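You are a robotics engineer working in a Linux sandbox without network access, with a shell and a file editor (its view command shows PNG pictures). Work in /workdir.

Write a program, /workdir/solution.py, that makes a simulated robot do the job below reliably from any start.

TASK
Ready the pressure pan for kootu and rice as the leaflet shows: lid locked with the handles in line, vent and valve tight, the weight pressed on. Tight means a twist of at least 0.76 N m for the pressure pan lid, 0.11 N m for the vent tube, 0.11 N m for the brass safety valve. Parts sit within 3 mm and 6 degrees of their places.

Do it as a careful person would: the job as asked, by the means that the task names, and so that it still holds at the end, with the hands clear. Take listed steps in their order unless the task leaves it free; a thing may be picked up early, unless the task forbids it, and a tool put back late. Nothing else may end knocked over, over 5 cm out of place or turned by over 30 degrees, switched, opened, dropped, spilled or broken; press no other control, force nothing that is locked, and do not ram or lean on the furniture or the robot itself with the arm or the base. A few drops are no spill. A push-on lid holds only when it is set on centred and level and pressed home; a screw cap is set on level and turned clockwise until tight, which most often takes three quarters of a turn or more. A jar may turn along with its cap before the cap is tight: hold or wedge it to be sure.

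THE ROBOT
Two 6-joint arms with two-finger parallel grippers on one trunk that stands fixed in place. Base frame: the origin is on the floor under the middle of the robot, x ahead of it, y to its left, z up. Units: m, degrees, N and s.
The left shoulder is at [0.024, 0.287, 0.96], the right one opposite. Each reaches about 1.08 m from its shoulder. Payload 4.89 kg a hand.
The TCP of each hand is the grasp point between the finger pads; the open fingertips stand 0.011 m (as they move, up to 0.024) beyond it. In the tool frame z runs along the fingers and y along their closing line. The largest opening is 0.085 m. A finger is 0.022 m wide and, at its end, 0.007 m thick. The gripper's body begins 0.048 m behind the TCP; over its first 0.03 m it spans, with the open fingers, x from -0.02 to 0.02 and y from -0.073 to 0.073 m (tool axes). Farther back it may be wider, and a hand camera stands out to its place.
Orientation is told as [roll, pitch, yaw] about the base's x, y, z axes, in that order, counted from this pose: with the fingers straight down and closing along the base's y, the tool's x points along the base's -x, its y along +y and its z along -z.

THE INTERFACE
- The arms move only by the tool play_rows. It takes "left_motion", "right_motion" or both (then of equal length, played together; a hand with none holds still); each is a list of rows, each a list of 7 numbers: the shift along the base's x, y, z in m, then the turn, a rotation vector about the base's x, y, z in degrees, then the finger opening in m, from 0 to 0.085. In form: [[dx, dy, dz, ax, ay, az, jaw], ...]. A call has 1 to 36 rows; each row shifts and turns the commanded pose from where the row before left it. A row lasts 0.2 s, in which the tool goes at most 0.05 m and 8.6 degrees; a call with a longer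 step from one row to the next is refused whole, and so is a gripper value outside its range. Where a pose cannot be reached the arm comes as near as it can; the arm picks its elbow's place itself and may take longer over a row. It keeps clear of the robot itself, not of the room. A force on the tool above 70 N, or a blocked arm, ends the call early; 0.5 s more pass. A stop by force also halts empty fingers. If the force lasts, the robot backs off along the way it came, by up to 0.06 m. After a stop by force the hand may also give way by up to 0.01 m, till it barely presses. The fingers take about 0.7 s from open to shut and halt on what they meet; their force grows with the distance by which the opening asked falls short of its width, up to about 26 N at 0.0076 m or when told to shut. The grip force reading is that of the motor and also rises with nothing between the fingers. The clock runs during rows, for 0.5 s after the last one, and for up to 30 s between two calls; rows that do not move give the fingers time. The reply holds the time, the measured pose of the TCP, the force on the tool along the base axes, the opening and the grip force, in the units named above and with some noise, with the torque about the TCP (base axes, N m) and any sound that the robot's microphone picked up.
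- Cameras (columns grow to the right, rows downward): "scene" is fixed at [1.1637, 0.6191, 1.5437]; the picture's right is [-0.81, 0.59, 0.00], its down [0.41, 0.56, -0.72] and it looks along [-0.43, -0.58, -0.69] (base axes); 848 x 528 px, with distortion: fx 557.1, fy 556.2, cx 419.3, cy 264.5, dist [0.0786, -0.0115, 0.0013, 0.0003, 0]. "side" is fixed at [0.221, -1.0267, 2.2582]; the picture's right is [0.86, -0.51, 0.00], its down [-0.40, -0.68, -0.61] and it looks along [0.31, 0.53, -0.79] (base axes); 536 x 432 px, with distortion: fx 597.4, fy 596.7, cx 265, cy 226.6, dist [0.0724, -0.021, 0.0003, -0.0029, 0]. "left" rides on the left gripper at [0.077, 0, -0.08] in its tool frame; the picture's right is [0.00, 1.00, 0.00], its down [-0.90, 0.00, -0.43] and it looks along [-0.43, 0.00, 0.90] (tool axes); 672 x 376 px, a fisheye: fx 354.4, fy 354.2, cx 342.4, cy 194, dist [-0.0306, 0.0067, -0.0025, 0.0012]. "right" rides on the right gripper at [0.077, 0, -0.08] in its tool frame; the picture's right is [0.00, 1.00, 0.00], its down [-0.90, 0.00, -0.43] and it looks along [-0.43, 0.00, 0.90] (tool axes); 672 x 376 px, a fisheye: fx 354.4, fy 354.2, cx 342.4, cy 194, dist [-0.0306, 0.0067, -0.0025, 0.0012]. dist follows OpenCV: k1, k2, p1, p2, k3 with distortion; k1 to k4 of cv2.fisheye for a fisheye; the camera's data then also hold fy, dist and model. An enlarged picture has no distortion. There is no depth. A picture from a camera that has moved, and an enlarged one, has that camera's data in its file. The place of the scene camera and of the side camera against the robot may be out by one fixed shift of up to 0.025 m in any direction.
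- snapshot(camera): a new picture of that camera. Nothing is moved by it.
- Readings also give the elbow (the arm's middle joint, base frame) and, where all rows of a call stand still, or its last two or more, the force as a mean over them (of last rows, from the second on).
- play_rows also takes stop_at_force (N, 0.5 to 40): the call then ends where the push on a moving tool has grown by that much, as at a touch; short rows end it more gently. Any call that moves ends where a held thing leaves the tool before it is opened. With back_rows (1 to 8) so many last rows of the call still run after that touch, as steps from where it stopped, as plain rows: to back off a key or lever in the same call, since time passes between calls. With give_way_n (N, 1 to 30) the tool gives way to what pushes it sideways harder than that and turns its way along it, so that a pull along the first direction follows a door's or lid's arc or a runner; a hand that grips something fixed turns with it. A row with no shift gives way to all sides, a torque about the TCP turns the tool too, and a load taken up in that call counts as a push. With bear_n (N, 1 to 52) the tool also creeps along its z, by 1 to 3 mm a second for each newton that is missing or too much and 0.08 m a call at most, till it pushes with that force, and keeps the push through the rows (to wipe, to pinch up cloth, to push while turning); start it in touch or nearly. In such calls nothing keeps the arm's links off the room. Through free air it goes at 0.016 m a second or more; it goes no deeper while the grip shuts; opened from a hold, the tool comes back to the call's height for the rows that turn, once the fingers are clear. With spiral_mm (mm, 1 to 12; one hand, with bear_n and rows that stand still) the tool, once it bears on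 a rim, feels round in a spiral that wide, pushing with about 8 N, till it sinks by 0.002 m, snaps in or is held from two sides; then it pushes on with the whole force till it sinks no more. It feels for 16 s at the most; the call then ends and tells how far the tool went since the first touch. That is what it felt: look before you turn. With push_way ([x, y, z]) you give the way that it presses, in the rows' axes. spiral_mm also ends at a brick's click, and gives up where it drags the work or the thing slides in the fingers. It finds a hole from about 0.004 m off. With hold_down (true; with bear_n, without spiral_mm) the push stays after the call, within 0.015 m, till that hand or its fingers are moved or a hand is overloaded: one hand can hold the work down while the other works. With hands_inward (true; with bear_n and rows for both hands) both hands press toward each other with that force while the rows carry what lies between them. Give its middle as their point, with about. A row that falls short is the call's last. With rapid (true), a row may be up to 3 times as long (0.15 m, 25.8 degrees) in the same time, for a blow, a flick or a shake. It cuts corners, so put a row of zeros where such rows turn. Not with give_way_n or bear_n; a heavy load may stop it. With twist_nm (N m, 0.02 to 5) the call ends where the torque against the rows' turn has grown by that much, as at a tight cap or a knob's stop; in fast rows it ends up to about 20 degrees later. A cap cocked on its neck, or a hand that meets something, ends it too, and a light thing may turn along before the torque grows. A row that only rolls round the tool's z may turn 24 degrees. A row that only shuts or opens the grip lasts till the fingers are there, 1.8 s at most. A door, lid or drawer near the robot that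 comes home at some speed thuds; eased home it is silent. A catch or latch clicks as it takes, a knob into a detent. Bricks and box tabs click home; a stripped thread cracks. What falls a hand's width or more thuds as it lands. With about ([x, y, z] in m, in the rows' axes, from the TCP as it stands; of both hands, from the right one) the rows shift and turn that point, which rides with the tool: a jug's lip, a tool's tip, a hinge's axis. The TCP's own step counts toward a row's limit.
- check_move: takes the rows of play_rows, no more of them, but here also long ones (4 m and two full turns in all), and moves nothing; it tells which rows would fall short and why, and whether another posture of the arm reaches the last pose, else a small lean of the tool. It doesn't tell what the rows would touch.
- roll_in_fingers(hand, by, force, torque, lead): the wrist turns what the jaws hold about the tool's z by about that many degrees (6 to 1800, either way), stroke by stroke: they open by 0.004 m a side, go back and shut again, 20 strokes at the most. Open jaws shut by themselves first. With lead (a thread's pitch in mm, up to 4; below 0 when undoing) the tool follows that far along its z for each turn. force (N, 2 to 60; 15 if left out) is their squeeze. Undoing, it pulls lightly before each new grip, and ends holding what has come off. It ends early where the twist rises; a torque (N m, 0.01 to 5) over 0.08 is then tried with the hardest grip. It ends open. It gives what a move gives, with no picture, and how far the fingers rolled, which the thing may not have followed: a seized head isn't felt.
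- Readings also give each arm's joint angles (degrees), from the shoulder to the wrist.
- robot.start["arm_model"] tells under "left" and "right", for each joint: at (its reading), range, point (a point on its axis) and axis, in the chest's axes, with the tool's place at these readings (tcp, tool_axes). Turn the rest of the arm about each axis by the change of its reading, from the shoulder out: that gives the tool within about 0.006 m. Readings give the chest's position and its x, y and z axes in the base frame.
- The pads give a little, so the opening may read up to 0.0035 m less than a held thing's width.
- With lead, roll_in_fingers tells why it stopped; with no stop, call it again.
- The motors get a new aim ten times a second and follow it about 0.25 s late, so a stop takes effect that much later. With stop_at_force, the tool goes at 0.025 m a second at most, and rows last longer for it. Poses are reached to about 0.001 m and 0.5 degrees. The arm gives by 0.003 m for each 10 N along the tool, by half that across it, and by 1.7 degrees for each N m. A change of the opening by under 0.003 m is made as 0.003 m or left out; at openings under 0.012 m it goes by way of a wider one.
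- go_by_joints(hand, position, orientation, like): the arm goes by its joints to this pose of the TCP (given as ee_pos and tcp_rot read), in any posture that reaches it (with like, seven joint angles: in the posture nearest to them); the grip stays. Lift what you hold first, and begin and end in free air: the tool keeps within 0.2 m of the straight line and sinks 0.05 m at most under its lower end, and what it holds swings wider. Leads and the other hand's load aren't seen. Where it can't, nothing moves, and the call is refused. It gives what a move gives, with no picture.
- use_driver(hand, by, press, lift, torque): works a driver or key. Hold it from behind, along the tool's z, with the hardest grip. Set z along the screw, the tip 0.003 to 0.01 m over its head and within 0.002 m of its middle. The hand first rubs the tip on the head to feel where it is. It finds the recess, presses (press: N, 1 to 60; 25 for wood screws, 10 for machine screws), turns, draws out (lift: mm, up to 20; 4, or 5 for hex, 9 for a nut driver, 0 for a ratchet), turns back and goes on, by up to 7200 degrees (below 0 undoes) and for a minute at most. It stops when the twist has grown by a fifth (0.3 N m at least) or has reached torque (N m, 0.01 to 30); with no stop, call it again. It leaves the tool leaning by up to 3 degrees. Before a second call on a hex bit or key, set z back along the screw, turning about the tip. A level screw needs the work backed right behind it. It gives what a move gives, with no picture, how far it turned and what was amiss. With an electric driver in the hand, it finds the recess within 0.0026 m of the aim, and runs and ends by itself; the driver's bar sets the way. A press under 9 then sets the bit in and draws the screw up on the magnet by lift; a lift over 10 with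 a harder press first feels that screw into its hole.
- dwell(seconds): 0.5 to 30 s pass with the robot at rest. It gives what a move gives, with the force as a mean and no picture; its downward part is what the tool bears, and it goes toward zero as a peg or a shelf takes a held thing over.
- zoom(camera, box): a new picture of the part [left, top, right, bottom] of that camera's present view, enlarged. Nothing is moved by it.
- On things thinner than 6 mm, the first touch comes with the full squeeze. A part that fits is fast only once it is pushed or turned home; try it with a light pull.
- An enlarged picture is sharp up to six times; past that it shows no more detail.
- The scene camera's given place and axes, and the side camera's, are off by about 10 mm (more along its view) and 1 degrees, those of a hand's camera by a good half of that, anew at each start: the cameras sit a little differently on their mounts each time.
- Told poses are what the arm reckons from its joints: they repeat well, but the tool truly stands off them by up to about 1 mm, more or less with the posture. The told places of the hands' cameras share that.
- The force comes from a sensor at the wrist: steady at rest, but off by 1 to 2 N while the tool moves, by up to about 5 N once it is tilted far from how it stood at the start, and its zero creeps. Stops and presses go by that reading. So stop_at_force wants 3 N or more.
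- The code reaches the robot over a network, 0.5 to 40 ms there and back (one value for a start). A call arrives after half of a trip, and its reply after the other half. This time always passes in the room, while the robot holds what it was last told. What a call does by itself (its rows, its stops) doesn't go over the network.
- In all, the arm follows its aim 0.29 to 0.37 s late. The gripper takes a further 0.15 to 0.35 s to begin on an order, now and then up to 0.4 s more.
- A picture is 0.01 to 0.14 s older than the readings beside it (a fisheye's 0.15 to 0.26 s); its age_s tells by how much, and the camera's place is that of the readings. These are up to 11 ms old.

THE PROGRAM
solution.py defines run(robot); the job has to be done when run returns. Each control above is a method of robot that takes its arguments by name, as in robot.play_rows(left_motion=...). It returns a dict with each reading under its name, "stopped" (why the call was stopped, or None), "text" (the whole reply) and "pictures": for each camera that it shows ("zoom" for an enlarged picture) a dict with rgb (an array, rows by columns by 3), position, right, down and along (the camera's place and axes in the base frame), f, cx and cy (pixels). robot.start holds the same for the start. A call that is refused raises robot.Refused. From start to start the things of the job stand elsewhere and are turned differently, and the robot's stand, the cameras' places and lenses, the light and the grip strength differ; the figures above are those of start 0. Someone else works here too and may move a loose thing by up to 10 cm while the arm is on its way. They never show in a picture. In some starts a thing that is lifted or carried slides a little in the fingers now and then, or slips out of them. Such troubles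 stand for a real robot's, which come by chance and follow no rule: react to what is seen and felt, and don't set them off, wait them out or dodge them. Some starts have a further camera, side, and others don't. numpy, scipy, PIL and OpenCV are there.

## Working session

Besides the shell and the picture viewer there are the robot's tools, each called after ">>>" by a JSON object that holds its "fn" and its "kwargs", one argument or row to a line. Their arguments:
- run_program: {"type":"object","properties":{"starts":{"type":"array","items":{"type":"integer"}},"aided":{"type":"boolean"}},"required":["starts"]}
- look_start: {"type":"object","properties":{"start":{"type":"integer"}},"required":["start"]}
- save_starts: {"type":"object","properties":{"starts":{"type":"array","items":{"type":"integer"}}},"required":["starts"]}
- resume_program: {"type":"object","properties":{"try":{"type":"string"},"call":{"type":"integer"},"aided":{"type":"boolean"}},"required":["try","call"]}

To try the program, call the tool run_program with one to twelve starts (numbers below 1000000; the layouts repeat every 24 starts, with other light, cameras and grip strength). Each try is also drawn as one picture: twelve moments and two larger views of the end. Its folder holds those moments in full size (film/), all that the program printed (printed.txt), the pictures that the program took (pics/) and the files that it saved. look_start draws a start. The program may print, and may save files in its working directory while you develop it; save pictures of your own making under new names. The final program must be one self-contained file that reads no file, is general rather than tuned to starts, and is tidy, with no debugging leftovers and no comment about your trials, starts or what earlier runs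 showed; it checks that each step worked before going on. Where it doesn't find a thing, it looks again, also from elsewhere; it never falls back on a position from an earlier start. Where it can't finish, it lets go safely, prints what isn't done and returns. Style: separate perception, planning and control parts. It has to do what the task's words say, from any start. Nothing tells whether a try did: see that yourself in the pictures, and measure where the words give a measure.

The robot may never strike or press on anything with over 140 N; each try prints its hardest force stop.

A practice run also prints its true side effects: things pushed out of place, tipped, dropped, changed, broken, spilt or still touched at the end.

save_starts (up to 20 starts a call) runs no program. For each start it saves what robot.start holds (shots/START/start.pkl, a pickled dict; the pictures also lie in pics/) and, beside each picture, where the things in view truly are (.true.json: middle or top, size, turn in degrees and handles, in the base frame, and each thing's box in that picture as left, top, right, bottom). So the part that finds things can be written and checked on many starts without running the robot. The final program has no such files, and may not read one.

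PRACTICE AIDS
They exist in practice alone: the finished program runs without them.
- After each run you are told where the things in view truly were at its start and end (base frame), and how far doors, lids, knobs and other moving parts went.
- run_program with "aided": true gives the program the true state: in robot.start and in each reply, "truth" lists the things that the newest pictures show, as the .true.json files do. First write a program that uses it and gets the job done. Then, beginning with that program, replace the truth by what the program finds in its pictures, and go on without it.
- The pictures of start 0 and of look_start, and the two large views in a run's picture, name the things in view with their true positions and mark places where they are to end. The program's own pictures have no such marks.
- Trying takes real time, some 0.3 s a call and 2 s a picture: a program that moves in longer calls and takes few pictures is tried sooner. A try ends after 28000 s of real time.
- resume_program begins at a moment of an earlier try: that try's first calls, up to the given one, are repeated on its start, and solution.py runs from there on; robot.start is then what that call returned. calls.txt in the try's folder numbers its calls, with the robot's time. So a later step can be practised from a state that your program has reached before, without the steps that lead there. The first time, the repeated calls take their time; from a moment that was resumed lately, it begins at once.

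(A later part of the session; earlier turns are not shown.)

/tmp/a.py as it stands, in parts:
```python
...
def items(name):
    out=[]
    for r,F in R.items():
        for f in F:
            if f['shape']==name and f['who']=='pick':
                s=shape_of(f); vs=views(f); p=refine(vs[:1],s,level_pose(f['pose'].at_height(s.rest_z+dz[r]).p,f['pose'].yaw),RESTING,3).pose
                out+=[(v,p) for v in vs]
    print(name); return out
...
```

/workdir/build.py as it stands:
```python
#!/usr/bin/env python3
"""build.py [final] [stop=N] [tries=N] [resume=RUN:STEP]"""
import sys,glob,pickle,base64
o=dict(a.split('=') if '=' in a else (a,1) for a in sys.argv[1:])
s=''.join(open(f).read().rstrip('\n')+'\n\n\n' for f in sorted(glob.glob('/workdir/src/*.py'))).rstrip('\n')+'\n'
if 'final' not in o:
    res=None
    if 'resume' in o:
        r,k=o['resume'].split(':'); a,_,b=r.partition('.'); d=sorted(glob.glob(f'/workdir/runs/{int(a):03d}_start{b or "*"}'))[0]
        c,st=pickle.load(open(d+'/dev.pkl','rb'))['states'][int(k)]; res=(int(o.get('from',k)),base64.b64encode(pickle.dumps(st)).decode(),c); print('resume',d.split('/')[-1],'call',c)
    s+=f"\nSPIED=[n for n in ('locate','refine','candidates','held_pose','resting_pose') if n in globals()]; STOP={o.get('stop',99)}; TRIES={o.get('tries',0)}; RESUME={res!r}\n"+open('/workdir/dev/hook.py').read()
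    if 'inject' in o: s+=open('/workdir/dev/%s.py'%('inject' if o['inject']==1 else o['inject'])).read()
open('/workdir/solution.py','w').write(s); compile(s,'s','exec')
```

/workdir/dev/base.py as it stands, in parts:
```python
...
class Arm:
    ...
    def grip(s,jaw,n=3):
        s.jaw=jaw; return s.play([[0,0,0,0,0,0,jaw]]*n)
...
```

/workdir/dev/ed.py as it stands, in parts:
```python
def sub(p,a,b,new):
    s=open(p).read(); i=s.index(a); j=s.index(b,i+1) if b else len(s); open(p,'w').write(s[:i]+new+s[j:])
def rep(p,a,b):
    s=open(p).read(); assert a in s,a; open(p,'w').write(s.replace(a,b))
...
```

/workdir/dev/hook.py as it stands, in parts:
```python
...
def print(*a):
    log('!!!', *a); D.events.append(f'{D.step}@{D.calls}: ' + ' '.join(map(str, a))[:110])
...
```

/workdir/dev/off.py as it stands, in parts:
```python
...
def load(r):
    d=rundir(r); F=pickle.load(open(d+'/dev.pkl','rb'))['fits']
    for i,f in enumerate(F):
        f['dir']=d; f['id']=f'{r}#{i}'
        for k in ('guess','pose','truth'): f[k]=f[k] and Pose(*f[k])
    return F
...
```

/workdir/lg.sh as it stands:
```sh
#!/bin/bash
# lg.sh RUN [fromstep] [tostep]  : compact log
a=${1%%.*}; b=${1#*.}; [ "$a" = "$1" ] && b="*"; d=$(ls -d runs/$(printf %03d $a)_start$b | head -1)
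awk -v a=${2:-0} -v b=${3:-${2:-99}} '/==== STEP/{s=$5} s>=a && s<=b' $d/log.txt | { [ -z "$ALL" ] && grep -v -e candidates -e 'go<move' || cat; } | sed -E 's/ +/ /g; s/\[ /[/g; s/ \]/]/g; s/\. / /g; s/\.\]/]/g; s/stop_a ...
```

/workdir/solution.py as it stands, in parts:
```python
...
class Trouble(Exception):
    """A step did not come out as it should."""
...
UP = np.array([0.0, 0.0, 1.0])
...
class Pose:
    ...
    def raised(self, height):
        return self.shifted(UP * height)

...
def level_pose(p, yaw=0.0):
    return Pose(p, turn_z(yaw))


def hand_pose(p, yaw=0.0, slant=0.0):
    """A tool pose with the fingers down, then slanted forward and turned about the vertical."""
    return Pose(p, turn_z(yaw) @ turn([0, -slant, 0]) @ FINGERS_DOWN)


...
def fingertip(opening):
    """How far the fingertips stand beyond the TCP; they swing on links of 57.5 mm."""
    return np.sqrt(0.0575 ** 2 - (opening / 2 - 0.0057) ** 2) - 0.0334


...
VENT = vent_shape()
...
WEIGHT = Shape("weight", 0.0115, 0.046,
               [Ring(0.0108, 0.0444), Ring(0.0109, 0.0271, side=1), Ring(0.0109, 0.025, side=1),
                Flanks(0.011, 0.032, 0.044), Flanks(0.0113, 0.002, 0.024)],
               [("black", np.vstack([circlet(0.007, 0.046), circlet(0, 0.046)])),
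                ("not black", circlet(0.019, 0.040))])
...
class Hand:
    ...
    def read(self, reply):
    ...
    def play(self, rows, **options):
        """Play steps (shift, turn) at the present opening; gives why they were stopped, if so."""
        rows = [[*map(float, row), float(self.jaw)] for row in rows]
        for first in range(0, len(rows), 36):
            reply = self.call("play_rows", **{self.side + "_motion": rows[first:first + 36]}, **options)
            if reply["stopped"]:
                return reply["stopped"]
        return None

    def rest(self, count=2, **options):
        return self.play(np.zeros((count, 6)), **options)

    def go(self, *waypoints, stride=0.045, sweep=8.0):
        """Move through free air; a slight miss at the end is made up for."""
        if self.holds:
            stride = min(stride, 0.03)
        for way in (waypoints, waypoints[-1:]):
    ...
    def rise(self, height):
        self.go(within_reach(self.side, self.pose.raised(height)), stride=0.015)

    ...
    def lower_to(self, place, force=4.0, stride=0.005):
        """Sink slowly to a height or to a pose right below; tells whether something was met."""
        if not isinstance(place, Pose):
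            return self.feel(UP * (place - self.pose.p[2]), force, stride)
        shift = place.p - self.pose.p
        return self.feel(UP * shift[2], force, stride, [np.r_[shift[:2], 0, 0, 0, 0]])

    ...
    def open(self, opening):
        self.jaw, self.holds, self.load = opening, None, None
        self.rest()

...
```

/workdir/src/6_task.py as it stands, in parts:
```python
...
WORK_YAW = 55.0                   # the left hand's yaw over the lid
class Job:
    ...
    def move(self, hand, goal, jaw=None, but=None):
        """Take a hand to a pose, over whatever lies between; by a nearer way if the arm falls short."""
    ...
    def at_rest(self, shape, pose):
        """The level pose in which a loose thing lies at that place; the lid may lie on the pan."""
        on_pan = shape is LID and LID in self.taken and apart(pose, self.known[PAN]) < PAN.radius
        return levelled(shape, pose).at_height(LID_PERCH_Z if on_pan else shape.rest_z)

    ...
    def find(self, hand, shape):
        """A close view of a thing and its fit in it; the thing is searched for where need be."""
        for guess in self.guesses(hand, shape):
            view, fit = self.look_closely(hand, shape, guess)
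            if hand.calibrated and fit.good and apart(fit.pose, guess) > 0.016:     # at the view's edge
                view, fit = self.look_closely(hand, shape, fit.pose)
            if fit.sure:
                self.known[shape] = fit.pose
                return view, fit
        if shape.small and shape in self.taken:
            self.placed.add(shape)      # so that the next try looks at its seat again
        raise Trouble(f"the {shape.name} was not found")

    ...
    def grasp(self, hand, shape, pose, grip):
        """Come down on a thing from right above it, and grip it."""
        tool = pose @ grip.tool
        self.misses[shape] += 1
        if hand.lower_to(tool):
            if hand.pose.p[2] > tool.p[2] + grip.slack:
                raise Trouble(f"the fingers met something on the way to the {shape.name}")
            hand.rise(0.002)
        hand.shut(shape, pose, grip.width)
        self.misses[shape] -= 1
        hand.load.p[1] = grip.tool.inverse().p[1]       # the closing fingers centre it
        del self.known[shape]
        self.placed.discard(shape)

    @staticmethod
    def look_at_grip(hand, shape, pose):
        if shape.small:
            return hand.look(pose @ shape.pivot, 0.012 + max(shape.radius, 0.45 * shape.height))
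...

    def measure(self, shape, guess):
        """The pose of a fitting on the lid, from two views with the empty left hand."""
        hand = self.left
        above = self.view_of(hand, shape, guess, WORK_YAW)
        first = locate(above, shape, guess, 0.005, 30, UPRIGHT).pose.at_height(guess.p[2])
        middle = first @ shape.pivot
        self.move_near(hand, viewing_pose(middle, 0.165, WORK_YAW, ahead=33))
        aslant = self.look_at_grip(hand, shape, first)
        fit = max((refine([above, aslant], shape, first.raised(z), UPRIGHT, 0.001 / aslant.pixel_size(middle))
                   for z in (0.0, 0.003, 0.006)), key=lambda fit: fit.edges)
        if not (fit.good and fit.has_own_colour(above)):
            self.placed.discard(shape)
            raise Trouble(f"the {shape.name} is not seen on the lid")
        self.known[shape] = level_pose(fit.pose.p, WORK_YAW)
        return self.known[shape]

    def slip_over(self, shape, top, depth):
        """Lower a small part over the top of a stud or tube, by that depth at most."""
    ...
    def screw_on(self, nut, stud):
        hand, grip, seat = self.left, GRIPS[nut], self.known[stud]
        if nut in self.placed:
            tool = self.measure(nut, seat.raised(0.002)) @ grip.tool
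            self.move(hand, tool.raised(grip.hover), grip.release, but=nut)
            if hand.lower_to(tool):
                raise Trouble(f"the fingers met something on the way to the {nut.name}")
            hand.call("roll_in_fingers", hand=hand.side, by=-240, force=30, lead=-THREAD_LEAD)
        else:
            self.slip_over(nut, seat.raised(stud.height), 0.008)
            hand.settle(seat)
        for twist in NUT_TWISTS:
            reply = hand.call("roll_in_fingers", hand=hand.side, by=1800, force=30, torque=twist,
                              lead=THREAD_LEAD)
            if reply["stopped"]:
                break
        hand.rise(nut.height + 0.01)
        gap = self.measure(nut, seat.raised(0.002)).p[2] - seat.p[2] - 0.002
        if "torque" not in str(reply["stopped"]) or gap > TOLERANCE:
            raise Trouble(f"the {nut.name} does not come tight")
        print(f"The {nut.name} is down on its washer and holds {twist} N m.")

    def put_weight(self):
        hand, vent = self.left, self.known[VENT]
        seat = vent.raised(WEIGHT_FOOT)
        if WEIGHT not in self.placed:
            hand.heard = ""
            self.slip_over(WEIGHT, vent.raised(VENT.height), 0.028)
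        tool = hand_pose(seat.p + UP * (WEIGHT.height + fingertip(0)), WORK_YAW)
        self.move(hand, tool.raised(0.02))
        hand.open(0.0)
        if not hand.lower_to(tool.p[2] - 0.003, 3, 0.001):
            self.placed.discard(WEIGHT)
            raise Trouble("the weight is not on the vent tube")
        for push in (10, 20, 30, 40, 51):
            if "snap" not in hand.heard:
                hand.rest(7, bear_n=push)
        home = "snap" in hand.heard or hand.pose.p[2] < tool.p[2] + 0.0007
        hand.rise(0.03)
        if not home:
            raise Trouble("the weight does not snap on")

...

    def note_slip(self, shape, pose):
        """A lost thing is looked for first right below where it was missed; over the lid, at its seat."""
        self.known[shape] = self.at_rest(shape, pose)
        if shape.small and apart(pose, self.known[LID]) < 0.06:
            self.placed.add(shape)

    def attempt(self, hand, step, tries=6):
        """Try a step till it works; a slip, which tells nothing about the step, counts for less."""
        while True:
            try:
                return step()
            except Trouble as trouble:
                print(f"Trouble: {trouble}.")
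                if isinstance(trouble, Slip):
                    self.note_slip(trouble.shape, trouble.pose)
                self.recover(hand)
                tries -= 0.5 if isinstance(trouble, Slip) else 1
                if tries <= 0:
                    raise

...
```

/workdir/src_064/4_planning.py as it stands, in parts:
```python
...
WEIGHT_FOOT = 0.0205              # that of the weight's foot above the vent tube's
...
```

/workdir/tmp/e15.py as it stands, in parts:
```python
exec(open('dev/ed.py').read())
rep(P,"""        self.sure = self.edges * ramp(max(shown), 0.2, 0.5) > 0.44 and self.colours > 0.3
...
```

```bash
cd /workdir; cat > tmp/e16.py <<'EOF'
exec(open('dev/ed.py').read())
rep(T,"""        if shape.small and shape in self.taken:
            self.placed.add(shape)      # so that the next try looks at its seat again
""","")
sub(T,"    def note_slip(","    def attempt(","")
rep(T,"""                if isinstance(trouble, Slip):
                    self.note_slip(trouble.shape, trouble.pose)
""","""                if isinstance(trouble, Slip):       # it is looked for first right below where it was missed
                    self.known[trouble.shape] = self.at_rest(trouble.shape, trouble.pose)
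""")
rep(T,'''    def measure(self, shape, guess):
        """The pose of a fitting on the lid, from two views with the empty left hand."""
''','''    def look_on_lid(self, shape, guess):
        """The pose of a fitting on the lid, from two views with the empty left hand; None if it isn't there."""
''')
rep(T,"""            self.placed.discard(shape)
            raise Trouble(f"the {shape.name} is not seen on the lid")
        self.known[shape] = level_pose(fit.pose.p, WORK_YAW)
        return self.known[shape]
""","""            return None
        self.known[shape] = level_pose(fit.pose.p, WORK_YAW)
        return self.known[shape]

    def measure(self, shape, guess):
        if not self.look_on_lid(shape, guess):
            raise Trouble(f"the {shape.name} is not seen on the lid")
        return self.known[shape]
""")
rep(T,"""        if nut in self.placed:
            tool = self.measure(nut, seat.raised(0.002)) @ grip.tool
""","""        if nut in self.taken and self.look_on_lid(nut, seat.raised(0.002)):
            tool = self.known[nut] @ grip.tool
""")
sub(T,"    def put_weight(","        for push in (10",'''    def touch_weight(self):
        """Bring the shut fingers down on the weight; tells whether it is there, on the vent tube."""
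        hand, seat = self.left, self.known[VENT].raised(WEIGHT_FOOT)
        tool = hand_pose(seat.p + UP * (WEIGHT.height + fingertip(0)), WORK_YAW)
        self.move(hand, tool.raised(0.02))
        hand.open(0.0)
        return hand.lower_to(tool.p[2] - 0.003, 3, 0.001)

    def put_weight(self):
        hand, vent = self.left, self.known[VENT]
        if not (WEIGHT in self.taken and self.touch_weight()):
            hand.heard = ""
            self.slip_over(WEIGHT, vent.raised(VENT.height), 0.028)
            if not self.touch_weight():
                raise Trouble("the weight is not on the vent tube")
''')
rep(T,"""        home = "snap" in hand.heard or hand.pose.p[2] < tool.p[2] + 0.0007
        hand.rise(0.03)
        if not home:
""","""        gap = hand.pose.p[2] - fingertip(0) - WEIGHT.height - WEIGHT_FOOT - vent.p[2]
        hand.rise(0.03)
        if "snap" not in hand.heard and gap > 0.0007:
""")
EOF
python3 tmp/e16.py; ./build.py final; awk 'length>112' solution.py; sed -n '/---- the fittings/,/---- when a step/p' src/6_task.py; sed -n '/^def route/,/^def [a-z_]*(.*):$/p' src/4_planning.py; cat src/4_planning.py | sed -n 1,140p
```

```text
    # ---- the fittings on the lid -----------------------------------------------------

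    def look_on_lid(self, shape, guess):
        """The pose of a fitting on the lid, from two views with the empty left hand; None if it isn't there."""
        hand = self.left
        above = self.view_of(hand, shape, guess, WORK_YAW)
        first = locate(above, shape, guess, 0.005, 30, UPRIGHT).pose.at_height(guess.p[2])
        middle = first @ shape.pivot
        self.move_near(hand, viewing_pose(middle, 0.165, WORK_YAW, ahead=33))
        aslant = self.look_at_grip(hand, shape, first)
        fit = max((refine([above, aslant], shape, first.raised(z), UPRIGHT, 0.001 / aslant.pixel_size(middle))
                   for z in (0.0, 0.003, 0.006)), key=lambda fit: fit.edges)
        if not (fit.good and fit.has_own_colour(above)):
            return None
        self.known[shape] = level_pose(fit.pose.p, WORK_YAW)
        return self.known[shape]

    def measure(self, shape, guess):
        if not self.look_on_lid(shape, guess):
            raise Trouble(f"the {shape.name} is not seen on the lid")
        return self.known[shape]

    def slip_over(self, shape, top, depth):
        """Lower a small part over the top of a stud or tube, by that depth at most."""
        hand = self.left
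        self.pick(hand, shape)
        for spiral in (2, 3, 4):
            self.move(hand, top.raised(0.018) @ hand.load.inverse())
            self.see_load(hand, self.look_at_grip(hand, shape, hand.pose @ hand.load))
            tool = top @ hand.load.inverse()
            hand.go(tool.raised(0.003), stride=0.01)
            hand.settle(tool)
            met = hand.lower_to(tool.p[2] - depth, 3, max(0.001, depth / 15))
            enough = 0.0035
            if met and tool.p[2] - hand.pose.p[2] < max(0.004, depth / 2):
                if "sank" in str(hand.rest(5, bear_n=5, spiral_mm=spiral)):
                    enough = 0.002
            deep = not met or tool.p[2] - hand.pose.p[2] >= enough
            if deep or hand.tug():                  # a thread that has caught holds it back
                return self.leave(hand, hand.pose @ hand.load)
        raise Trouble(f"the {shape.name} does not go on")

    def put_washer(self, washer, stud):
        if washer in self.taken and self.lies_around(washer, stud):
            return
        seat = self.measure(stud, self.known[LID] @ Pose(SEATS[stud]))
        self.slip_over(washer, seat.raised(stud.height), 0.005)
        self.left.rise(0.03)
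        if not self.lies_around(washer, stud):
            raise Trouble(f"the {washer.name} does not lie around its stud")

    def lies_around(self, washer, stud):
        """Look for a washer around its stud, where it also shows whether the pan has given way."""
        seat = self.known[stud]
        view = self.view_of(self.left, washer, seat, WORK_YAW)
        fit = locate(view, washer, seat, 0.006, 0, LOOSE)
        there = fit.good and fit.has_own_colour(view) and apart(fit.pose, seat) < 0.006
        if there and apart(fit.pose, seat) > 0.001:
            self.known[stud] = seat.shifted((fit.pose.p - seat.p) * [1, 1, 0])
        return there

    def screw_on(self, nut, stud):
        hand, grip, seat = self.left, GRIPS[nut], self.known[stud]
        if nut in self.taken and self.look_on_lid(nut, seat.raised(0.002)):
            tool = self.known[nut] @ grip.tool
            self.move(hand, tool.raised(grip.hover), grip.release, but=nut)
            if hand.lower_to(tool):
                raise Trouble(f"the fingers met something on the way to the {nut.name}")
            hand.call("roll_in_fingers", hand=hand.side, by=-240, force=30, lead=-THREAD_LEAD)
        else:
            self.slip_over(nut, seat.raised(stud.height), 0.008)
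            hand.settle(seat)
        for twist in NUT_TWISTS:
            reply = hand.call("roll_in_fingers", hand=hand.side, by=1800, force=30, torque=twist,
                              lead=THREAD_LEAD)
            if reply["stopped"]:
                break
        hand.rise(nut.height + 0.01)
        gap = self.measure(nut, seat.raised(0.002)).p[2] - seat.p[2] - 0.002
        if "torque" not in str(reply["stopped"]) or gap > TOLERANCE:
            raise Trouble(f"the {nut.name} does not come tight")
        print(f"The {nut.name} is down on its washer and holds {twist} N m.")

    def touch_weight(self):
        """Bring the shut fingers down on the weight; tells whether it is there, on the vent tube."""
        hand, seat = self.left, self.known[VENT].raised(WEIGHT_FOOT)
        tool = hand_pose(seat.p + UP * (WEIGHT.height + fingertip(0)), WORK_YAW)
        self.move(hand, tool.raised(0.02))
        hand.open(0.0)
        return hand.lower_to(tool.p[2] - 0.003, 3, 0.001)

    def put_weight(self):
        hand, vent = self.left, self.known[VENT]
        if not (WEIGHT in self.taken and self.touch_weight()):
            hand.heard = ""
            self.slip_over(WEIGHT, vent.raised(VENT.height), 0.028)
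            if not self.touch_weight():
                raise Trouble("the weight is not on the vent tube")
        for push in (10, 20, 30, 40, 51):
            if "snap" not in hand.heard:
                hand.rest(7, bear_n=push)
        gap = hand.pose.p[2] - fingertip(0) - WEIGHT.height - WEIGHT_FOOT - vent.p[2]
        hand.rise(0.03)
        if "snap" not in hand.heard and gap > 0.0007:
            raise Trouble("the weight does not snap on")

    # ---- when a step fails -----------------------------------------------------------
def route(side, start, yaw, goal, hull, obstacles, spare):
    """Waypoints that lead up, across at a height that clears the obstacles, and down."""
    z = max(start.p[2], goal.p[2])
    ends = posture(start.at_height(z), yaw), posture(goal.at_height(z))
    z = max(clear_above(pose_of(state), hull, obstacles).p[2] for state in np.linspace(*ends, 30))
    return [within_reach(side, end.at_height(z), spare) for end in (start, goal)
            if z > end.p[2] + 0.002] + [goal]


def path_rows(start, yaw, waypoints, stride, sweep):
# ======================================================================================
# Planning: reach, grips, routes and where the pan has to stand
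# ======================================================================================

ARM_BASES = {"left": vec(0.06, 0.42), "right": vec(0.06, -0.42)}
CAMERA_PLACE = vec(0.077, 0, -0.08)
YAW_LIMIT = 122
LID_FOOT = 0.105                  # the height of the closed lid's foot above the pan's
WEIGHT_FOOT = 0.0205              # that of the weight's foot above the vent tube's


def spare_reach(side, p):
    """How much farther out an upright hand could go at that height."""
    stretch = np.sqrt(max(0.817 ** 2 - (p[2] - 0.718) ** 2, 0)) + 0.1
    return np.hypot(stretch, 0.134) - norm(p[:2] - ARM_BASES[side])


def under_wrist(tool):
    """Where the TCP would be if the hand hung upright from the same place of the wrist."""
    return tool.p - 0.275 * (tool.R[:, 2] + UP)


def within_reach(side, tool, spare=0.006):
    """The tool pose, drawn in toward the shoulder as far as the arm needs."""
    short = max(0.0, *(spare - spare_reach(side, p) for p in (tool.p, under_wrist(tool))))
    return tool.shifted(np.r_[unit(ARM_BASES[side] - tool.p[:2]) * short, 0])


def upright(tool):
    """A tool pose with its axes swapped so that z points up and the yaw is the hand's."""
    return Pose(tool.p, tool.R @ FINGERS_DOWN)


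def viewing_pose(target, distance, yaw=0.0, slant=0.0, ahead=17.0, aside=0.0):
    """The tool pose whose camera sees the target so many degrees off the fingers' direction."""
    pose = hand_pose([0, 0, 0], yaw, slant)
    sight = turn([aside, -ahead, 0]) @ UP
    return pose.shifted(target - pose @ (CAMERA_PLACE + distance * sight))


class Grip:
    """How a thing is held: the fingertips' place and the hand's yaw and slant in the thing's frame.

    opening, release: the fingers' gap before and after; hover: the height of the last look;
    sag: how far the thing's own weight may tip it in the fingers;
    droop: how much lower it may come to hang if it slides;
    slack: how much higher it may be held if the fingers meet something on their way down.
    """

    def __init__(self, tips, width, opening, release, hover, yaw=0.0, slant=0.0, sag=0.0,
                 droop=0.006, slack=0.003):
        self.tool = hand_pose(tips, yaw, slant) @ Pose(-UP * fingertip(width))
        self.pinch = Pose(UP * (fingertip(width) - 0.006))      # in the tool's axes
        self.width, self.opening, self.release = width, opening, release
        self.hover, self.sag, self.droop, self.slack = hover, sag, droop, slack


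def wall_grip(food_top):
    """An inner pan is held by its wall, as deep as its food allows: the deeper, the less it sags."""
    return Grip((0, -0.0645, food_top), 0.0032, 0.022, 0.0125, 0.061 - food_top, sag=6, droop=0.036)


GRIPS = {TRIVET: Grip((-0.0645, 0, 0.086), 0.0221, 0.040, 0.031, 0.030, sag=1.5, droop=0.02),
         RICE: wall_grip(0.026),
         CABBAGE: wall_grip(0.029),
         COVER: Grip((0, 0, 0.0115), 0.0174, 0.036, 0.030, 0.030),
         LID: Grip((-0.0255, 0, 0.0390), 0.0582, 0.075, 0.072, 0.028, yaw=90, sag=1.5, droop=0.012),
         RED_WASHER: Grip((0, 0, -0.0058), 0.0221, 0.036, 0.032, 0.024),
         BLACK_WASHER: Grip((0, 0, -0.0058), 0.0259, 0.040, 0.036, 0.024),
         VENT: Grip((0, 0, 0.002), 0.0189, 0.034, 0.028, 0.048),
         VALVE: Grip((0, 0, 0.0025), 0.0250, 0.040, 0.034, 0.026),
         WEIGHT: Grip((0, 0, 0.028), 0.0221, 0.038, 0.036, 0.030)}
# along a toppled fitting's x: the edge to tip it over and the place to hold it; its width there
TOPPLED_HOLDS = {LYING_VENT: (0.008, -0.0215, 0.0093), LYING_VALVE: (0.0085, -0.0005, 0.0245),
                 UPTURNED_VALVE: (0.0125, 0.0035, 0.0245), LYING_WEIGHT: (0.038, 0.018, 0.0226)}
LID_HANDLE_GRIP = Grip((0.094, 0, 0.017), 0.0499, 0.062, 0.064, 0.035, yaw=180)
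PAN_HANDLE_WIDTH = 0.0317
PAN_HANDLE_TOOL = hand_pose((0.207, 0, 0.087), 180, 70) @ Pose(-UP * fingertip(PAN_HANDLE_WIDTH))


def hand_hull(opening):
    """Points on the underside of the fingers, knuckles, body and camera, in the tool's axes."""
    tip, half = fingertip(opening), opening / 2

    def both(*ys):
        return np.r_[ys, np.negative(ys)]

    return np.vstack([grid(both(0.011), both(half, half + 0.014), [tip]),
                      grid(span(0.02, 0.02), both(0, half + 0.015, half + 0.03), [tip - 0.040]),
                      grid(span(0.04, 0.02), span(0.06, 0.02), [tip - 0.066]),
                      grid([0.06, 0.08, 0.1], span(0.04, 0.02), [-0.060])])


def columns(shape, pose):
    """A thing as upright cylinders: rows of x, y, radius and top."""
    return np.array([[*(pose @ vec(x, 0, 0))[:2], radius, pose.p[2] + top]
                     for x, radius, top in shape.columns])


def underside(shape):
    return np.vstack([circlet(radius * share, 0, max(6, int(300 * radius * share))) + [x, 0, 0]
                      for x, radius, _ in shape.columns for share in (0.5, 1.0)])


def headroom(points, obstacles, margin):
    """How far the points could sink before one comes within the margin of an obstacle."""
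    near = norm(points[:, None, :2] - obstacles[:, :2]) < obstacles[:, 2] + margin
    return np.where(near, points[:, 2:] - obstacles[:, 3], 1.0).min(initial=1.0)


def clear_above(pose, hull, obstacles):
    return pose.raised(max(0.0, 0.012 - headroom(pose @ hull, obstacles, 0.015)))


def best_turn(side, shape, pose, obstacles, liked_yaw):
    """Among the poses in which a thing looks alike, the one whose grip suits the hand best."""
    grip, step = GRIPS[shape], shape.period or 15
    hull = hand_hull(grip.opening)

    def cost(option):
        tool = option @ grip.tool
        yaw = upright(tool).yaw
        tight = sum(headroom(tool @ hull, obstacles, m) < 0.003 for m in (0.002, 0.006, 0.012, 0.02))
        short = max(0.0, 0.02 - spare_reach(side, under_wrist(tool) + UP * grip.hover))
        return 1e4 * (abs(yaw) > YAW_LIMIT) + 150 * tight + 2e4 * short + abs(yaw - liked_yaw)

    first = pose if shape.period else pose @ level_pose([0, 0, 0], -pose.yaw)
    return min((first @ level_pose([0, 0, 0], a) for a in range(0, 360, step)), key=cost)


def posture(tool, near_yaw=0.0):
    """A tool pose as place, lean and yaw, in which motions are straight."""
    pose = upright(tool)
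    return np.r_[pose.p, swing(pose.R[:, 2]), near_yaw + wrap(pose.yaw - near_yaw)]


def pose_of(state):
    return Pose(state[:3], turn(state[3:6]) @ turn_z(state[6]) @ FINGERS_DOWN)
```

```bash
cd /workdir; cat > dev/retry2.py <<'EOF'

_pick, _slip = Job.pick, Job.slip_over
_seen = set()
def pick(self, hand, shape):
    _pick(self, hand, shape)
    if ('p', shape) not in _seen:
        _seen.add(('p', shape)); raise Trouble('injected after pick')
def slip_over(self, shape, *a):
    _slip(self, shape, *a)
    if ('s', shape) not in _seen:
        _seen.add(('s', shape)); raise Trouble('injected after placing')
Job.pick, Job.slip_over = pick, slip_over
EOF
./build.py resume=57.518:10 inject=retry2
```

```text
resume 057_start518 call 204
```

>>> {"fn": "resume_program", "kwargs": {
  "try": "057_start518",
  "call": 204,
  "aided": true
}}

```text
start 518: the program ran to its end; ended at 1022 s after 227 calls; force stops 0; side effects: none; picture: runs/065_start518/film.png
truly, at the start (base frame, m): pressure pan middle [0.805, 0.102, 0.796], turned 177.0 degrees; lifting trivet middle [0.719, -0.12, 0.794], turned -92.0 degrees; rice pan middle [0.702, -0.318, 0.766], turned -92.0 degrees; cabbage pan middle [0.891, -0.145, 0.766], turned -92.0 degrees; flat pan cover middle [0.874, -0.324, 0.755], turned -92.0 degrees; red washer middle [0.694, 0.578, 0.754], turned -93.0 degrees; black washer middle [0.687, 0.438, 0.754], turned -93.0 degrees; pressure pan lid middle [0.847, 0.431, 0.769], turned -93.0 degrees; vent tube middle [0.69, 0.508, 0.765], turned -93.0 degrees; brass safety valve middle [0.684, 0.368, 0.752], turned -93.0 degrees; small whistle weight middle [0.68, 0.298, 0.767], turned -93.0 degrees; teal tray middle [0.797, 0.433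, 0.748], turned -93.0 degrees; teal tray middle [0.793, -0.221, 0.746], turned -92.0 degrees
truly, at the end (base frame, m): pressure pan middle [0.797, 0.101, 0.796], turned 176.0 degrees; lifting trivet middle [0.864, 0.097, 0.795], turned 174.0 degrees; rice pan middle [0.864, 0.097, 0.774], turned -99.0 degrees; cabbage pan middle [0.864, 0.097, 0.813], turned -98.0 degrees; flat pan cover middle [0.864, 0.096, 0.841], turned -98.0 degrees; red washer middle [0.863, 0.096, 0.884], turned -86.0 degrees; black washer middle [0.912, 0.093, 0.883], turned -15.0 degrees; pressure pan lid middle [0.799, 0.101, 0.87], turned 176.0 degrees; vent tube middle [0.863, 0.096, 0.906], turned -46.0 degrees; brass safety valve middle [0.913, 0.093, 0.892], turned -91.0 degrees; small whistle weight middle [0.863, 0.096, 0.928], turned -39.0 degrees
12@303: Trouble: injected after pick.
12@329: Trouble: injected after placing.
13@339: Trouble: injected after pick.
13@364: Trouble: injected after placing.
13@378: The safety valve is down on its washer and holds 0.18 N m.
14@385: Trouble: injected after pick.
14@419: Trouble: injected after placing.
15@431: The pressure pan is ready. | calls 431 pics 55 1949s
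```

```bash
cd /workdir; grep '!!!' runs/065_start518/log.txt; ./lg.sh 65.518 14 14 | cut -c1-200; ./build.py final; rm -rf src_066; cp -r src src_066
```

```text
[217 431s] !!! Trouble: injected after pick.
[243 476s] !!! Trouble: injected after placing.
[253 493s] !!! Trouble: injected after pick.
[278 543s] !!! Trouble: injected after placing.
[292 664s] !!! The vent tube is down on its washer and holds 0.18 N m.
[303 680s] !!! Trouble: injected after pick.
[329 724s] !!! Trouble: injected after placing.
[339 739s] !!! Trouble: injected after pick.
[364 786s] !!! Trouble: injected after placing.
[378 910s] !!! The safety valve is down on its washer and holds 0.18 N m.
[385 922s] !!! Trouble: injected after pick.
[419 992s] !!! Trouble: injected after placing.
[431 1022s] !!! The pressure pan is ready.
[378 910s] ==== STEP 14 the weight pressed on
[380 914s] #72 resting_pose WEIGHT 047_zoom [681.5 298.4 744.2] y0.0 t0.0 e0.72 c0.95 dg [13.5 -2.9 0.2] err [1.5 0.4 0.2] -0.0 0.3s
[382 916s] #73 refine WEIGHT 048_zoom [681.4 298.5 745.2] y0.0 t0.1 e0.75 c0.95 dg [-0.1 0.1 1] err [1.4 0.5 1.2] -0.0 0.1s
[382 916s] #74 locate WEIGHT 048_zoom [681.4 298.5 745.2] y0.0 t0.1 e0.77 c0.89 dg [-0 0 -0] err [1.4 0.5 1.2] -0.0 0.1s
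[383 918s] L lower_to<grasp {sf: 4.0} [681 298.6 796.7] [0.1 -0.1 -0.2] w38.0 F [-0.1 0.1 1.2] 
[384 920s] L shut<grasp [681 298.6 796.8] [0.1 -0.1 -0.2] w22.0 F [-0 0.2 0.9] => CABBAGE[777 78 791] y-97 t0 BLACK_WASHER[825 74 882] y-14 t0
[385 922s] L go<rise [680.9 298.3 821.5] [0.1 -0.1 -0.2] w22.0 F [0.3 0.2 0] => WEIGHT[680 298 769] y-93 t0
[385 922s] !!! Trouble: injected after pick.
[386 924s] L go<rise [681.7 298.9 852.1] [0.1 -0.1 -0.2] w22.0 F [0.6 -0.2 -0.4] => PAN[775.4 76.4 740] y176 t0 WEIGHT[681 299 799] y-93 t0
[388 927s] L go<set_down [680.7 298 821.7] [0.1 -0.1 -0.2] w22.0 F [0.7 0.1 0.3] 
[389 928s] L lower_to<set_down {sf: 5.0} [681.1 298.7 805.3] [0.1 0 -0.2] w22.0 F [0.2 0.8 -0.5] => WEIGHT[681 299 753] y-93 t0
[390 930s] L lower_to<set_down {sf: 4.0} [681 298.7 796.7] [0.1 -0.1 -0.2] w22.0 F [0.5 -0.1 0.9] {stopped: touch} => WEIGHT[680 298 744] y-93 t0
[391 932s] L open<put_down [681 298.6 796.7] [0.1 -0.1 -0.2] w38.4 F [0.3 -0.1 0.5] 
[392 934s] L go<rise [680.9 298.6 827] [0.1 -0.1 -0.2] w38.4 F [0.2 -0.1 0.4] 
[394 939s] L open<touch_weight [779.9 77.2 996.4] [-0.3 -0.1 54.9] w0.0 F [-0.5 0.2 0.9] => LID[775.4 76.6 845] y177 t0
[395 944s] L lower_to<touch_weight {sf: 3} [779.9 77.2 973.3] [-0.3 -0.1 54.9] w0.0 F [-0.1 -0.5 1.5] 
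[397 948s] #75 resting_pose WEIGHT 049_zoom [681.2 298.8 744.5] y-0.0 t0.0 e0.40 c0.95 dg [-0.2 0.3 0.5] err [1.2 0.8 0.5] -0.0 2.1s
[401 956s] #80 resting_pose WEIGHT 051_zoom [681 298.9 744.4] y0.0 t0.0 e0.40 c0.95 dg [-2.9 1.4 0.4] err [1 0.9 0.4] -0.0 2.5s
[405 965s] #85 resting_pose WEIGHT 053_zoom [681.1 298.4 744.5] y-0.0 t0.1 e0.76 c0.95 dg [3 -0.7 0.5] err [1.1 0.4 0.5] 0.0 0.2s
[407 968s] #86 refine WEIGHT 054_zoom [681.1 298.8 745.2] y0.0 t0.4 e0.63 c0.95 dg [-0 0.4 0.7] err [1.1 0.8 1.2] 0.0 0.1s
[407 968s] #87 locate WEIGHT 054_zoom [681.1 299.1 745.1] y0.0 t0.3 e0.75 c0.92 dg [-0.1 0.2 -0] err [1.1 1.1 1.1] -0.0 0.1s
[408 970s] L lower_to<grasp {sf: 4.0} [681.4 298.4 796.8] [0.1 0.2 0] w38.0 F [0 -0.8 1.1] => RED_WASHER[775 77 883] y-85 t0
[409 972s] L shut<grasp [681.4 298.3 797] [0.1 0.2 0] w22.0 F [-0.1 -0.6 1.3] => RED_WASHER[775 76 883] y-85 t0 VENT[775 76 885] y-45 t0
[410 973s] L go<rise [681.2 298.5 821.9] [0.1 0.2 0] w22.0 F [0 -0 -0.5] => WEIGHT[680 298 769] y-93 t0
[412 978s] #88 held_pose WEIGHT 055_zoom [780.3 78.5 946.3] y54.5 t0.3 e0.59 c0.51 dg [0.5 0.4 0] err [0.3 0.5 1.3] -0.0 0.4s
[413 980s] L go<slip_over [779 77.8 983.9] [0.1 0.4 55.1] w22.0 F [-0 0 0.6] => WEIGHT[778 78 931] y-38 t1
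[414 981s] L settle<slip_over [779.1 76.2 983.6] [0.1 0.4 55.1] w22.0 F [0.2 0 -0.3] => WEIGHT[779 76 931] y-38 t0
[415 983s] L settle<slip_over [778.9 78 983.4] [0.1 0.4 55.1] w22.0 F [0.2 0.5 -0.1] => VENT[775 77 885] y-45 t0 WEIGHT[778 78 930] y-38 t0
[416 984s] L settle<slip_over [779.1 76.6 983.2] [0.1 0.4 55.1] w22.0 F [0 0.3 -0.4] => RED_WASHER[775 77 883] y-85 t0 WEIGHT[779 76 930] y-38 t0
[417 986s] L lower_to<slip_over {sf: 3} [778.9 76.4 979.8] [0.1 0.5 55.1] w22.0 F [-0.4 -0.1 0.8] {stopped: touch} => WEIGHT[778 76 927] y-38 t1
[418 991s] L slip_over<slip_over {bear_n: 5, spiral_mm: 2} [777 76.9 958.5] [0.3 0.5 55.1] w22.0 F [-1 0.2 2.6] {stopped: stopped in row 5 (left hand): it sank and bears again, or is held from two sid
[419 992s] L open<leave [777 76.9 958.5] [0.3 0.5 55.1] w36.4 F [0.3 -0.1 0.1] => WEIGHT[775 76 905] y-38 t0
[419 992s] !!! Trouble: injected after placing.
[420 994s] L go<rise [777.1 77.3 998.3] [0.3 0.5 55.1] w36.4 F [-0.3 0.2 0.2] 
[422 997s] L open<touch_weight [779.4 77.7 996.6] [-0.2 0 55.2] w0.0 F [-0.4 -0.5 0.7] => COVER[776 76 830] y-97 t0
[423 1002s] L lower_to<touch_weight {sf: 3} [779.4 77.3 976.6] [-0.2 0 55.2] w0.0 F [-0.1 0 1.3] {stopped: touch} => WEIGHT[775 77 905] y-38 t0
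[424 1004s] L go<rise [779.2 77.1 1006.7] [-0.2 0 55.2] w0.0 F [-0.5 -0.6 0.2] => RED_WASHER[775 77 883] y-85 t0 BLACK_WASHER[824 73 882] y-14 t0 VENT[775 77 885] y-45 t0
```

```bash
cd /workdir; python3 dev/off.py 3 400 65.518:72,75,85; sed -n 1,100p src/2_shapes.py; cat > tmp/sure.py <<'EOF'
import sys; sys.path.insert(0,'dev')
from off import *
from collections import defaultdict
A=defaultdict(list)
for d in sorted(glob.glob('runs/0[456]*_start*')):
    try: F=pickle.load(open(d+'/dev.pkl','rb'))['fits']
    except Exception: continue
    for f in F:
        if f['kind']=='candidates' or f['c']<0.3 and f['kind']=='resting_pose': continue
        A[(f['who'],f['kind'],f['shape'])].append(f['e'])
for k,v in sorted(A.items()):
    if len(v)>15 and k[0]!='<genexpr>': print(*k,len(v),np.sort(v)[:5],np.percentile(v,[20,50]))
EOF
python3 tmp/sure.py
```

```text
# ======================================================================================
# The shapes of the things: each in its own frame, z up from its foot, x along its handle
# ======================================================================================

TABLE_Z = 0.740
TRAY_Z = 0.744


class Ring:
    """A level circular edge.

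    side: keep only the half near (1) or far from (-1) the eye; gap: the angle left out at a handle.
    """

    def __init__(self, radius, z, x=0.0, y=0.0, side=0, count=None, gap=0.0):
        self.radius, self.middle, self.side = radius, vec(x, y, z), side
        self.round = x == 0 and y == 0 and side <= 0
        count = count or int(np.clip(radius * 4000, 16, 120))
        angles = np.radians(gap / 2 + (np.arange(count) + 0.5) * (360 - gap) / count)
        self.outward = np.c_[np.cos(angles), np.sin(angles), np.zeros(count)]

    def samples(self, eye):
        outward = self.outward[self.side * (self.outward @ (eye - self.middle) - self.radius) >= 0]
        return self.middle + self.radius * outward, np.cross(UP, outward)


class Flanks:
    """The two outlines of an upright cylinder."""

    round = False

    def __init__(self, radius, low, high, x=0.0):
        self.radius, self.x = radius, x
        self.heights = np.linspace(low, high, max(4, int((high - low) / 0.0025)))

    def samples(self, eye):
        bearing = np.arctan2(eye[1], eye[0] - self.x)
        spread = np.arccos(min(1.0, self.radius / np.hypot(eye[0] - self.x, eye[1])))
        points = np.array([[self.x + self.radius * np.cos(a), self.radius * np.sin(a), z]
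                           for a in (bearing - spread, bearing + spread) for z in self.heights])
        return points, np.tile(UP, (len(points), 1))


class Line:
    """Straight edges through a row of corners."""

    round = False

    def __init__(self, corners, spacing=0.004):
        corners = np.array(corners, float)
        points, tangents = [], []
        for a, b in zip(corners[:-1], corners[1:]):
            count = max(2, int(norm(b - a) / spacing))
            points += [a + (b - a) * (k + 1) / (count + 1) for k in range(count)]
            tangents += [unit(b - a)] * count
        self.fixed = np.array(points), np.array(tangents)

    def samples(self, eye):
        return self.fixed


class Moved:
    """An edge that is given in another frame."""

    round = False

    def __init__(self, edge, frame):
        self.edge, self.frame = edge, frame

    def samples(self, eye):
        points, tangents = self.edge.samples(self.frame.inverse() @ eye)
        return self.frame @ points, tangents @ self.frame.R.T


def polar(radius, angle, z):
    return turn_z(angle) @ vec(radius, 0, z)


def circlet(radius, z, count=8):
    return np.array([polar(radius, 360 * k / count, z) for k in range(count)])


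def mirrored(corners):
    return [Line(corners), Line(np.array(corners) * [1, -1, 1])]


class Shape:
    """What a thing looks like.

    edges: its sharp edges; colours: (colour, points) that hold however it is turned about z;
    marks: the same for points that turn with it; period: the turn after which it looks alike;
    columns: upright cylinders (x, radius, top) that hold it.
    """

    def __init__(self, name, radius, height, edges, colours=(), marks=(), period=0,
                 rest_z=TRAY_Z, pivot_z=None, columns=None):
        self.name, self.radius, self.height, self.edges = name, radius, height, edges
        self.colours = [(colour, np.array(points, float)) for colour, points in colours]
        self.marks = [(colour, np.array(points, float)) for colour, points in marks]
        self.period, self.rest_z, self.small = period, rest_z, radius < 0.03
find locate TRIVET 18 [0.96 0.97 0.97 0.97 0.97] [0.97 0.98]
find resting_pose CABBAGE 24 [0.54 0.59 0.83 0.83 0.83] [0.85 0.9 ]
find resting_pose COVER 26 [0.02 0.05 0.13 0.13 0.14] [0.15 0.97]
find resting_pose LID 17 [0.16 0.57 0.6  0.6  0.6 ] [0.6  0.65]
find resting_pose PAN 202 [0.1  0.18 0.64 0.67 0.69] [0.77 0.8 ]
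find resting_pose RICE 21 [0.19 0.22 0.23 0.83 0.86] [0.86 0.9 ]
find resting_pose TRIVET 21 [0.11 0.97 0.97 0.97 0.97] [0.97 0.98]
find_pan refine PAN 596 [0.72 0.73 0.73 0.73 0.73] [0.78 0.81]
get_ready locate RED_WASHER 282 [0.65 0.71 0.75 0.78 0.79] [0.85 0.88]
get_ready locate TRIVET 324 [0.9  0.92 0.93 0.93 0.93] [0.95 0.97]
is_in_pan locate CABBAGE 64 [0.38 0.41 0.41 0.44 0.62] [0.98 0.99]
is_in_pan locate COVER 54 [0.82 0.85 0.86 0.88 0.88] [0.94 0.97]
is_in_pan locate RICE 92 [0.67 0.68 0.68 0.77 0.78] [0.87 0.91]
is_in_pan locate TRIVET 54 [0.72 0.73 0.73 0.74 0.74] [0.77 0.81]
is_in_pan locate TRIVET_TOPS 92 [0.62 0.64 0.68 0.69 0.7 ] [0.89 0.96]
is_in_pan refine PAN 108 [0.61 0.66 0.67 0.68 0.68] [0.7  0.74]
look_closely locate RED_WASHER 35 [0.99 0.99 0.99 0.99 0.99] [0.99 0.99]
look_closely locate TRIVET 39 [0.11 0.12 0.15 0.95 0.96] [0.96 0.97]
look_closely resting_pose BLACK_WASHER 37 [0.88 0.89 0.91 0.91 0.91] [0.93 0.96]
look_closely resting_pose CABBAGE 44 [0.4  0.45 0.64 0.73 0.77] [0.84 0.91]
look_closely resting_pose COVER 44 [0.07 0.09 0.11 0.11 0.12] [0.89 0.99]
look_closely resting_pose LID 52 [0.11 0.14 0.58 0.59 0.6 ] [0.62 0.66]
look_closely resting_pose PAN 399 [0.6  0.69 0.72 0.72 0.72] [0.78 0.81]
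look_closely resting_pose RED_WASHER 36 [0.96 0.99 0.99 0.99 0.99] [0.99 0.99]
look_closely resting_pose RICE 38 [0.19 0.2  0.77 0.78 0.79] [0.86 0.89]
look_closely resting_pose TRIVET 37 [0.9  0.92 0.97 0.97 0.97] [0.97 0.98]
look_closely resting_pose VALVE 156 [0.06 0.07 0.07 0.07 0.07] [0.13 0.36]
look_closely resting_pose VENT 65 [0.   0.08 0.08 0.08 0.08] [0.13 0.97]
look_closely resting_pose WEIGHT 43 [0.4  0.4  0.52 0.63 0.63] [0.63 0.74]
measure locate VALVE 48 [0.69 0.72 0.73 0.75 0.75] [0.76 0.8 ]
measure locate VALVE_STUD 47 [0.73 0.78 0.79 0.8  0.8 ] [0.81 0.86]
measure locate VENT 47 [0.36 0.8  0.83 0.89 0.91] [0.93 0.95]
measure locate VENT_STUD 46 [0.7  0.78 0.78 0.78 0.79] [0.82 0.85]
pick locate BLACK_WASHER 49 [0.84 0.87 0.88 0.88 0.89] [0.92 0.95]
pick locate CABBAGE 66 [0.5  0.6  0.68 0.7  0.71] [0.75 0.8 ]
pick locate COVER 54 [0.94 0.94 0.94 0.95 0.95] [0.96 0.98]
pick locate LID 53 [0.55 0.56 0.57 0.58 0.59] [0.61 0.68]
pick locate RED_WASHER 48 [0.82 0.84 0.84 0.87 0.88] [0.9  0.93]
pick locate RICE 54 [0.62 0.65 0.67 0.67 0.7 ] [0.77 0.84]
pick locate TRIVET 57 [0.82 0.83 0.84 0.84 0.84] [0.85 0.86]
pick locate VALVE 55 [0.01 0.01 0.7  0.71 0.72] [0.75 0.79]
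pick locate VENT 51 [0.85 0.85 0.86 0.86 0.86] [0.87 0.89]
pick locate WEIGHT 50 [0.73 0.74 0.74 0.75 0.75] [0.76 0.77]
pick refine BLACK_WASHER 49 [0.72 0.73 0.73 0.74 0.76] [0.84 0.95]
pick refine CABBAGE 66 [0.41 0.51 0.57 0.69 0.7 ] [0.77 0.81]
pick refine COVER 54 [0.77 0.78 0.8  0.82 0.82] [0.87 0.91]
pick refine LID 53 [0.52 0.55 0.56 0.57 0.58] [0.6  0.64]
pick refine RED_WASHER 48 [0.71 0.75 0.77 0.78 0.78] [0.79 0.94]
pick refine RICE 54 [0.69 0.7  0.73 0.73 0.74] [0.75 0.79]
pick refine TRIVET 57 [0.75 0.76 0.78 0.79 0.8 ] [0.82 0.87]
pick refine VALVE 55 [0.38 0.39 0.53 0.58 0.58] [0.65 0.76]
pick refine VENT 51 [0.57 0.57 0.61 0.61 0.63] [0.8  0.92]
pick refine WEIGHT 50 [0.55 0.56 0.62 0.63 0.64] [0.69 0.74]
put_washer locate BLACK_WASHER 46 [0.74 0.79 0.8  0.82 0.83] [0.84 0.88]
put_washer locate RED_WASHER 46 [0.79 0.81 0.82 0.84 0.85] [0.87 0.89]
see_lid locate LID 300 [0.06 0.07 0.08 0.08 0.09] [0.64 0.68]
see_load held_pose BLACK_WASHER 50 [0.88 0.92 0.94 0.95 0.95] [0.97 0.98]
see_load held_pose CABBAGE 59 [0.21 0.43 0.54 0.58 0.6 ] [0.67 0.72]
see_load held_pose COVER 53 [0.81 0.81 0.82 0.83 0.83] [0.85 0.87]
see_load held_pose LID 48 [0.4  0.48 0.49 0.51 0.51] [0.54 0.6 ]
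see_load held_pose RED_WASHER 47 [0.75 0.92 0.93 0.94 0.95] [0.96 0.98]
see_load held_pose RICE 54 [0.63 0.66 0.67 0.67 0.67] [0.7  0.73]
see_load held_pose TRIVET 56 [0.44 0.52 0.54 0.55 0.55] [0.57 0.64]
see_load held_pose VALVE 49 [0.58 0.62 0.62 0.63 0.63] [0.67 0.71]
see_load held_pose VENT 49 [0.48 0.52 0.62 0.64 0.65] [0.74 0.78]
see_load held_pose WEIGHT 48 [0.47 0.53 0.58 0.59 0.62] [0.63 0.66]
see_pan locate PAN 471 [0.59 0.6  0.6  0.6  0.61] [0.66 0.71]
```

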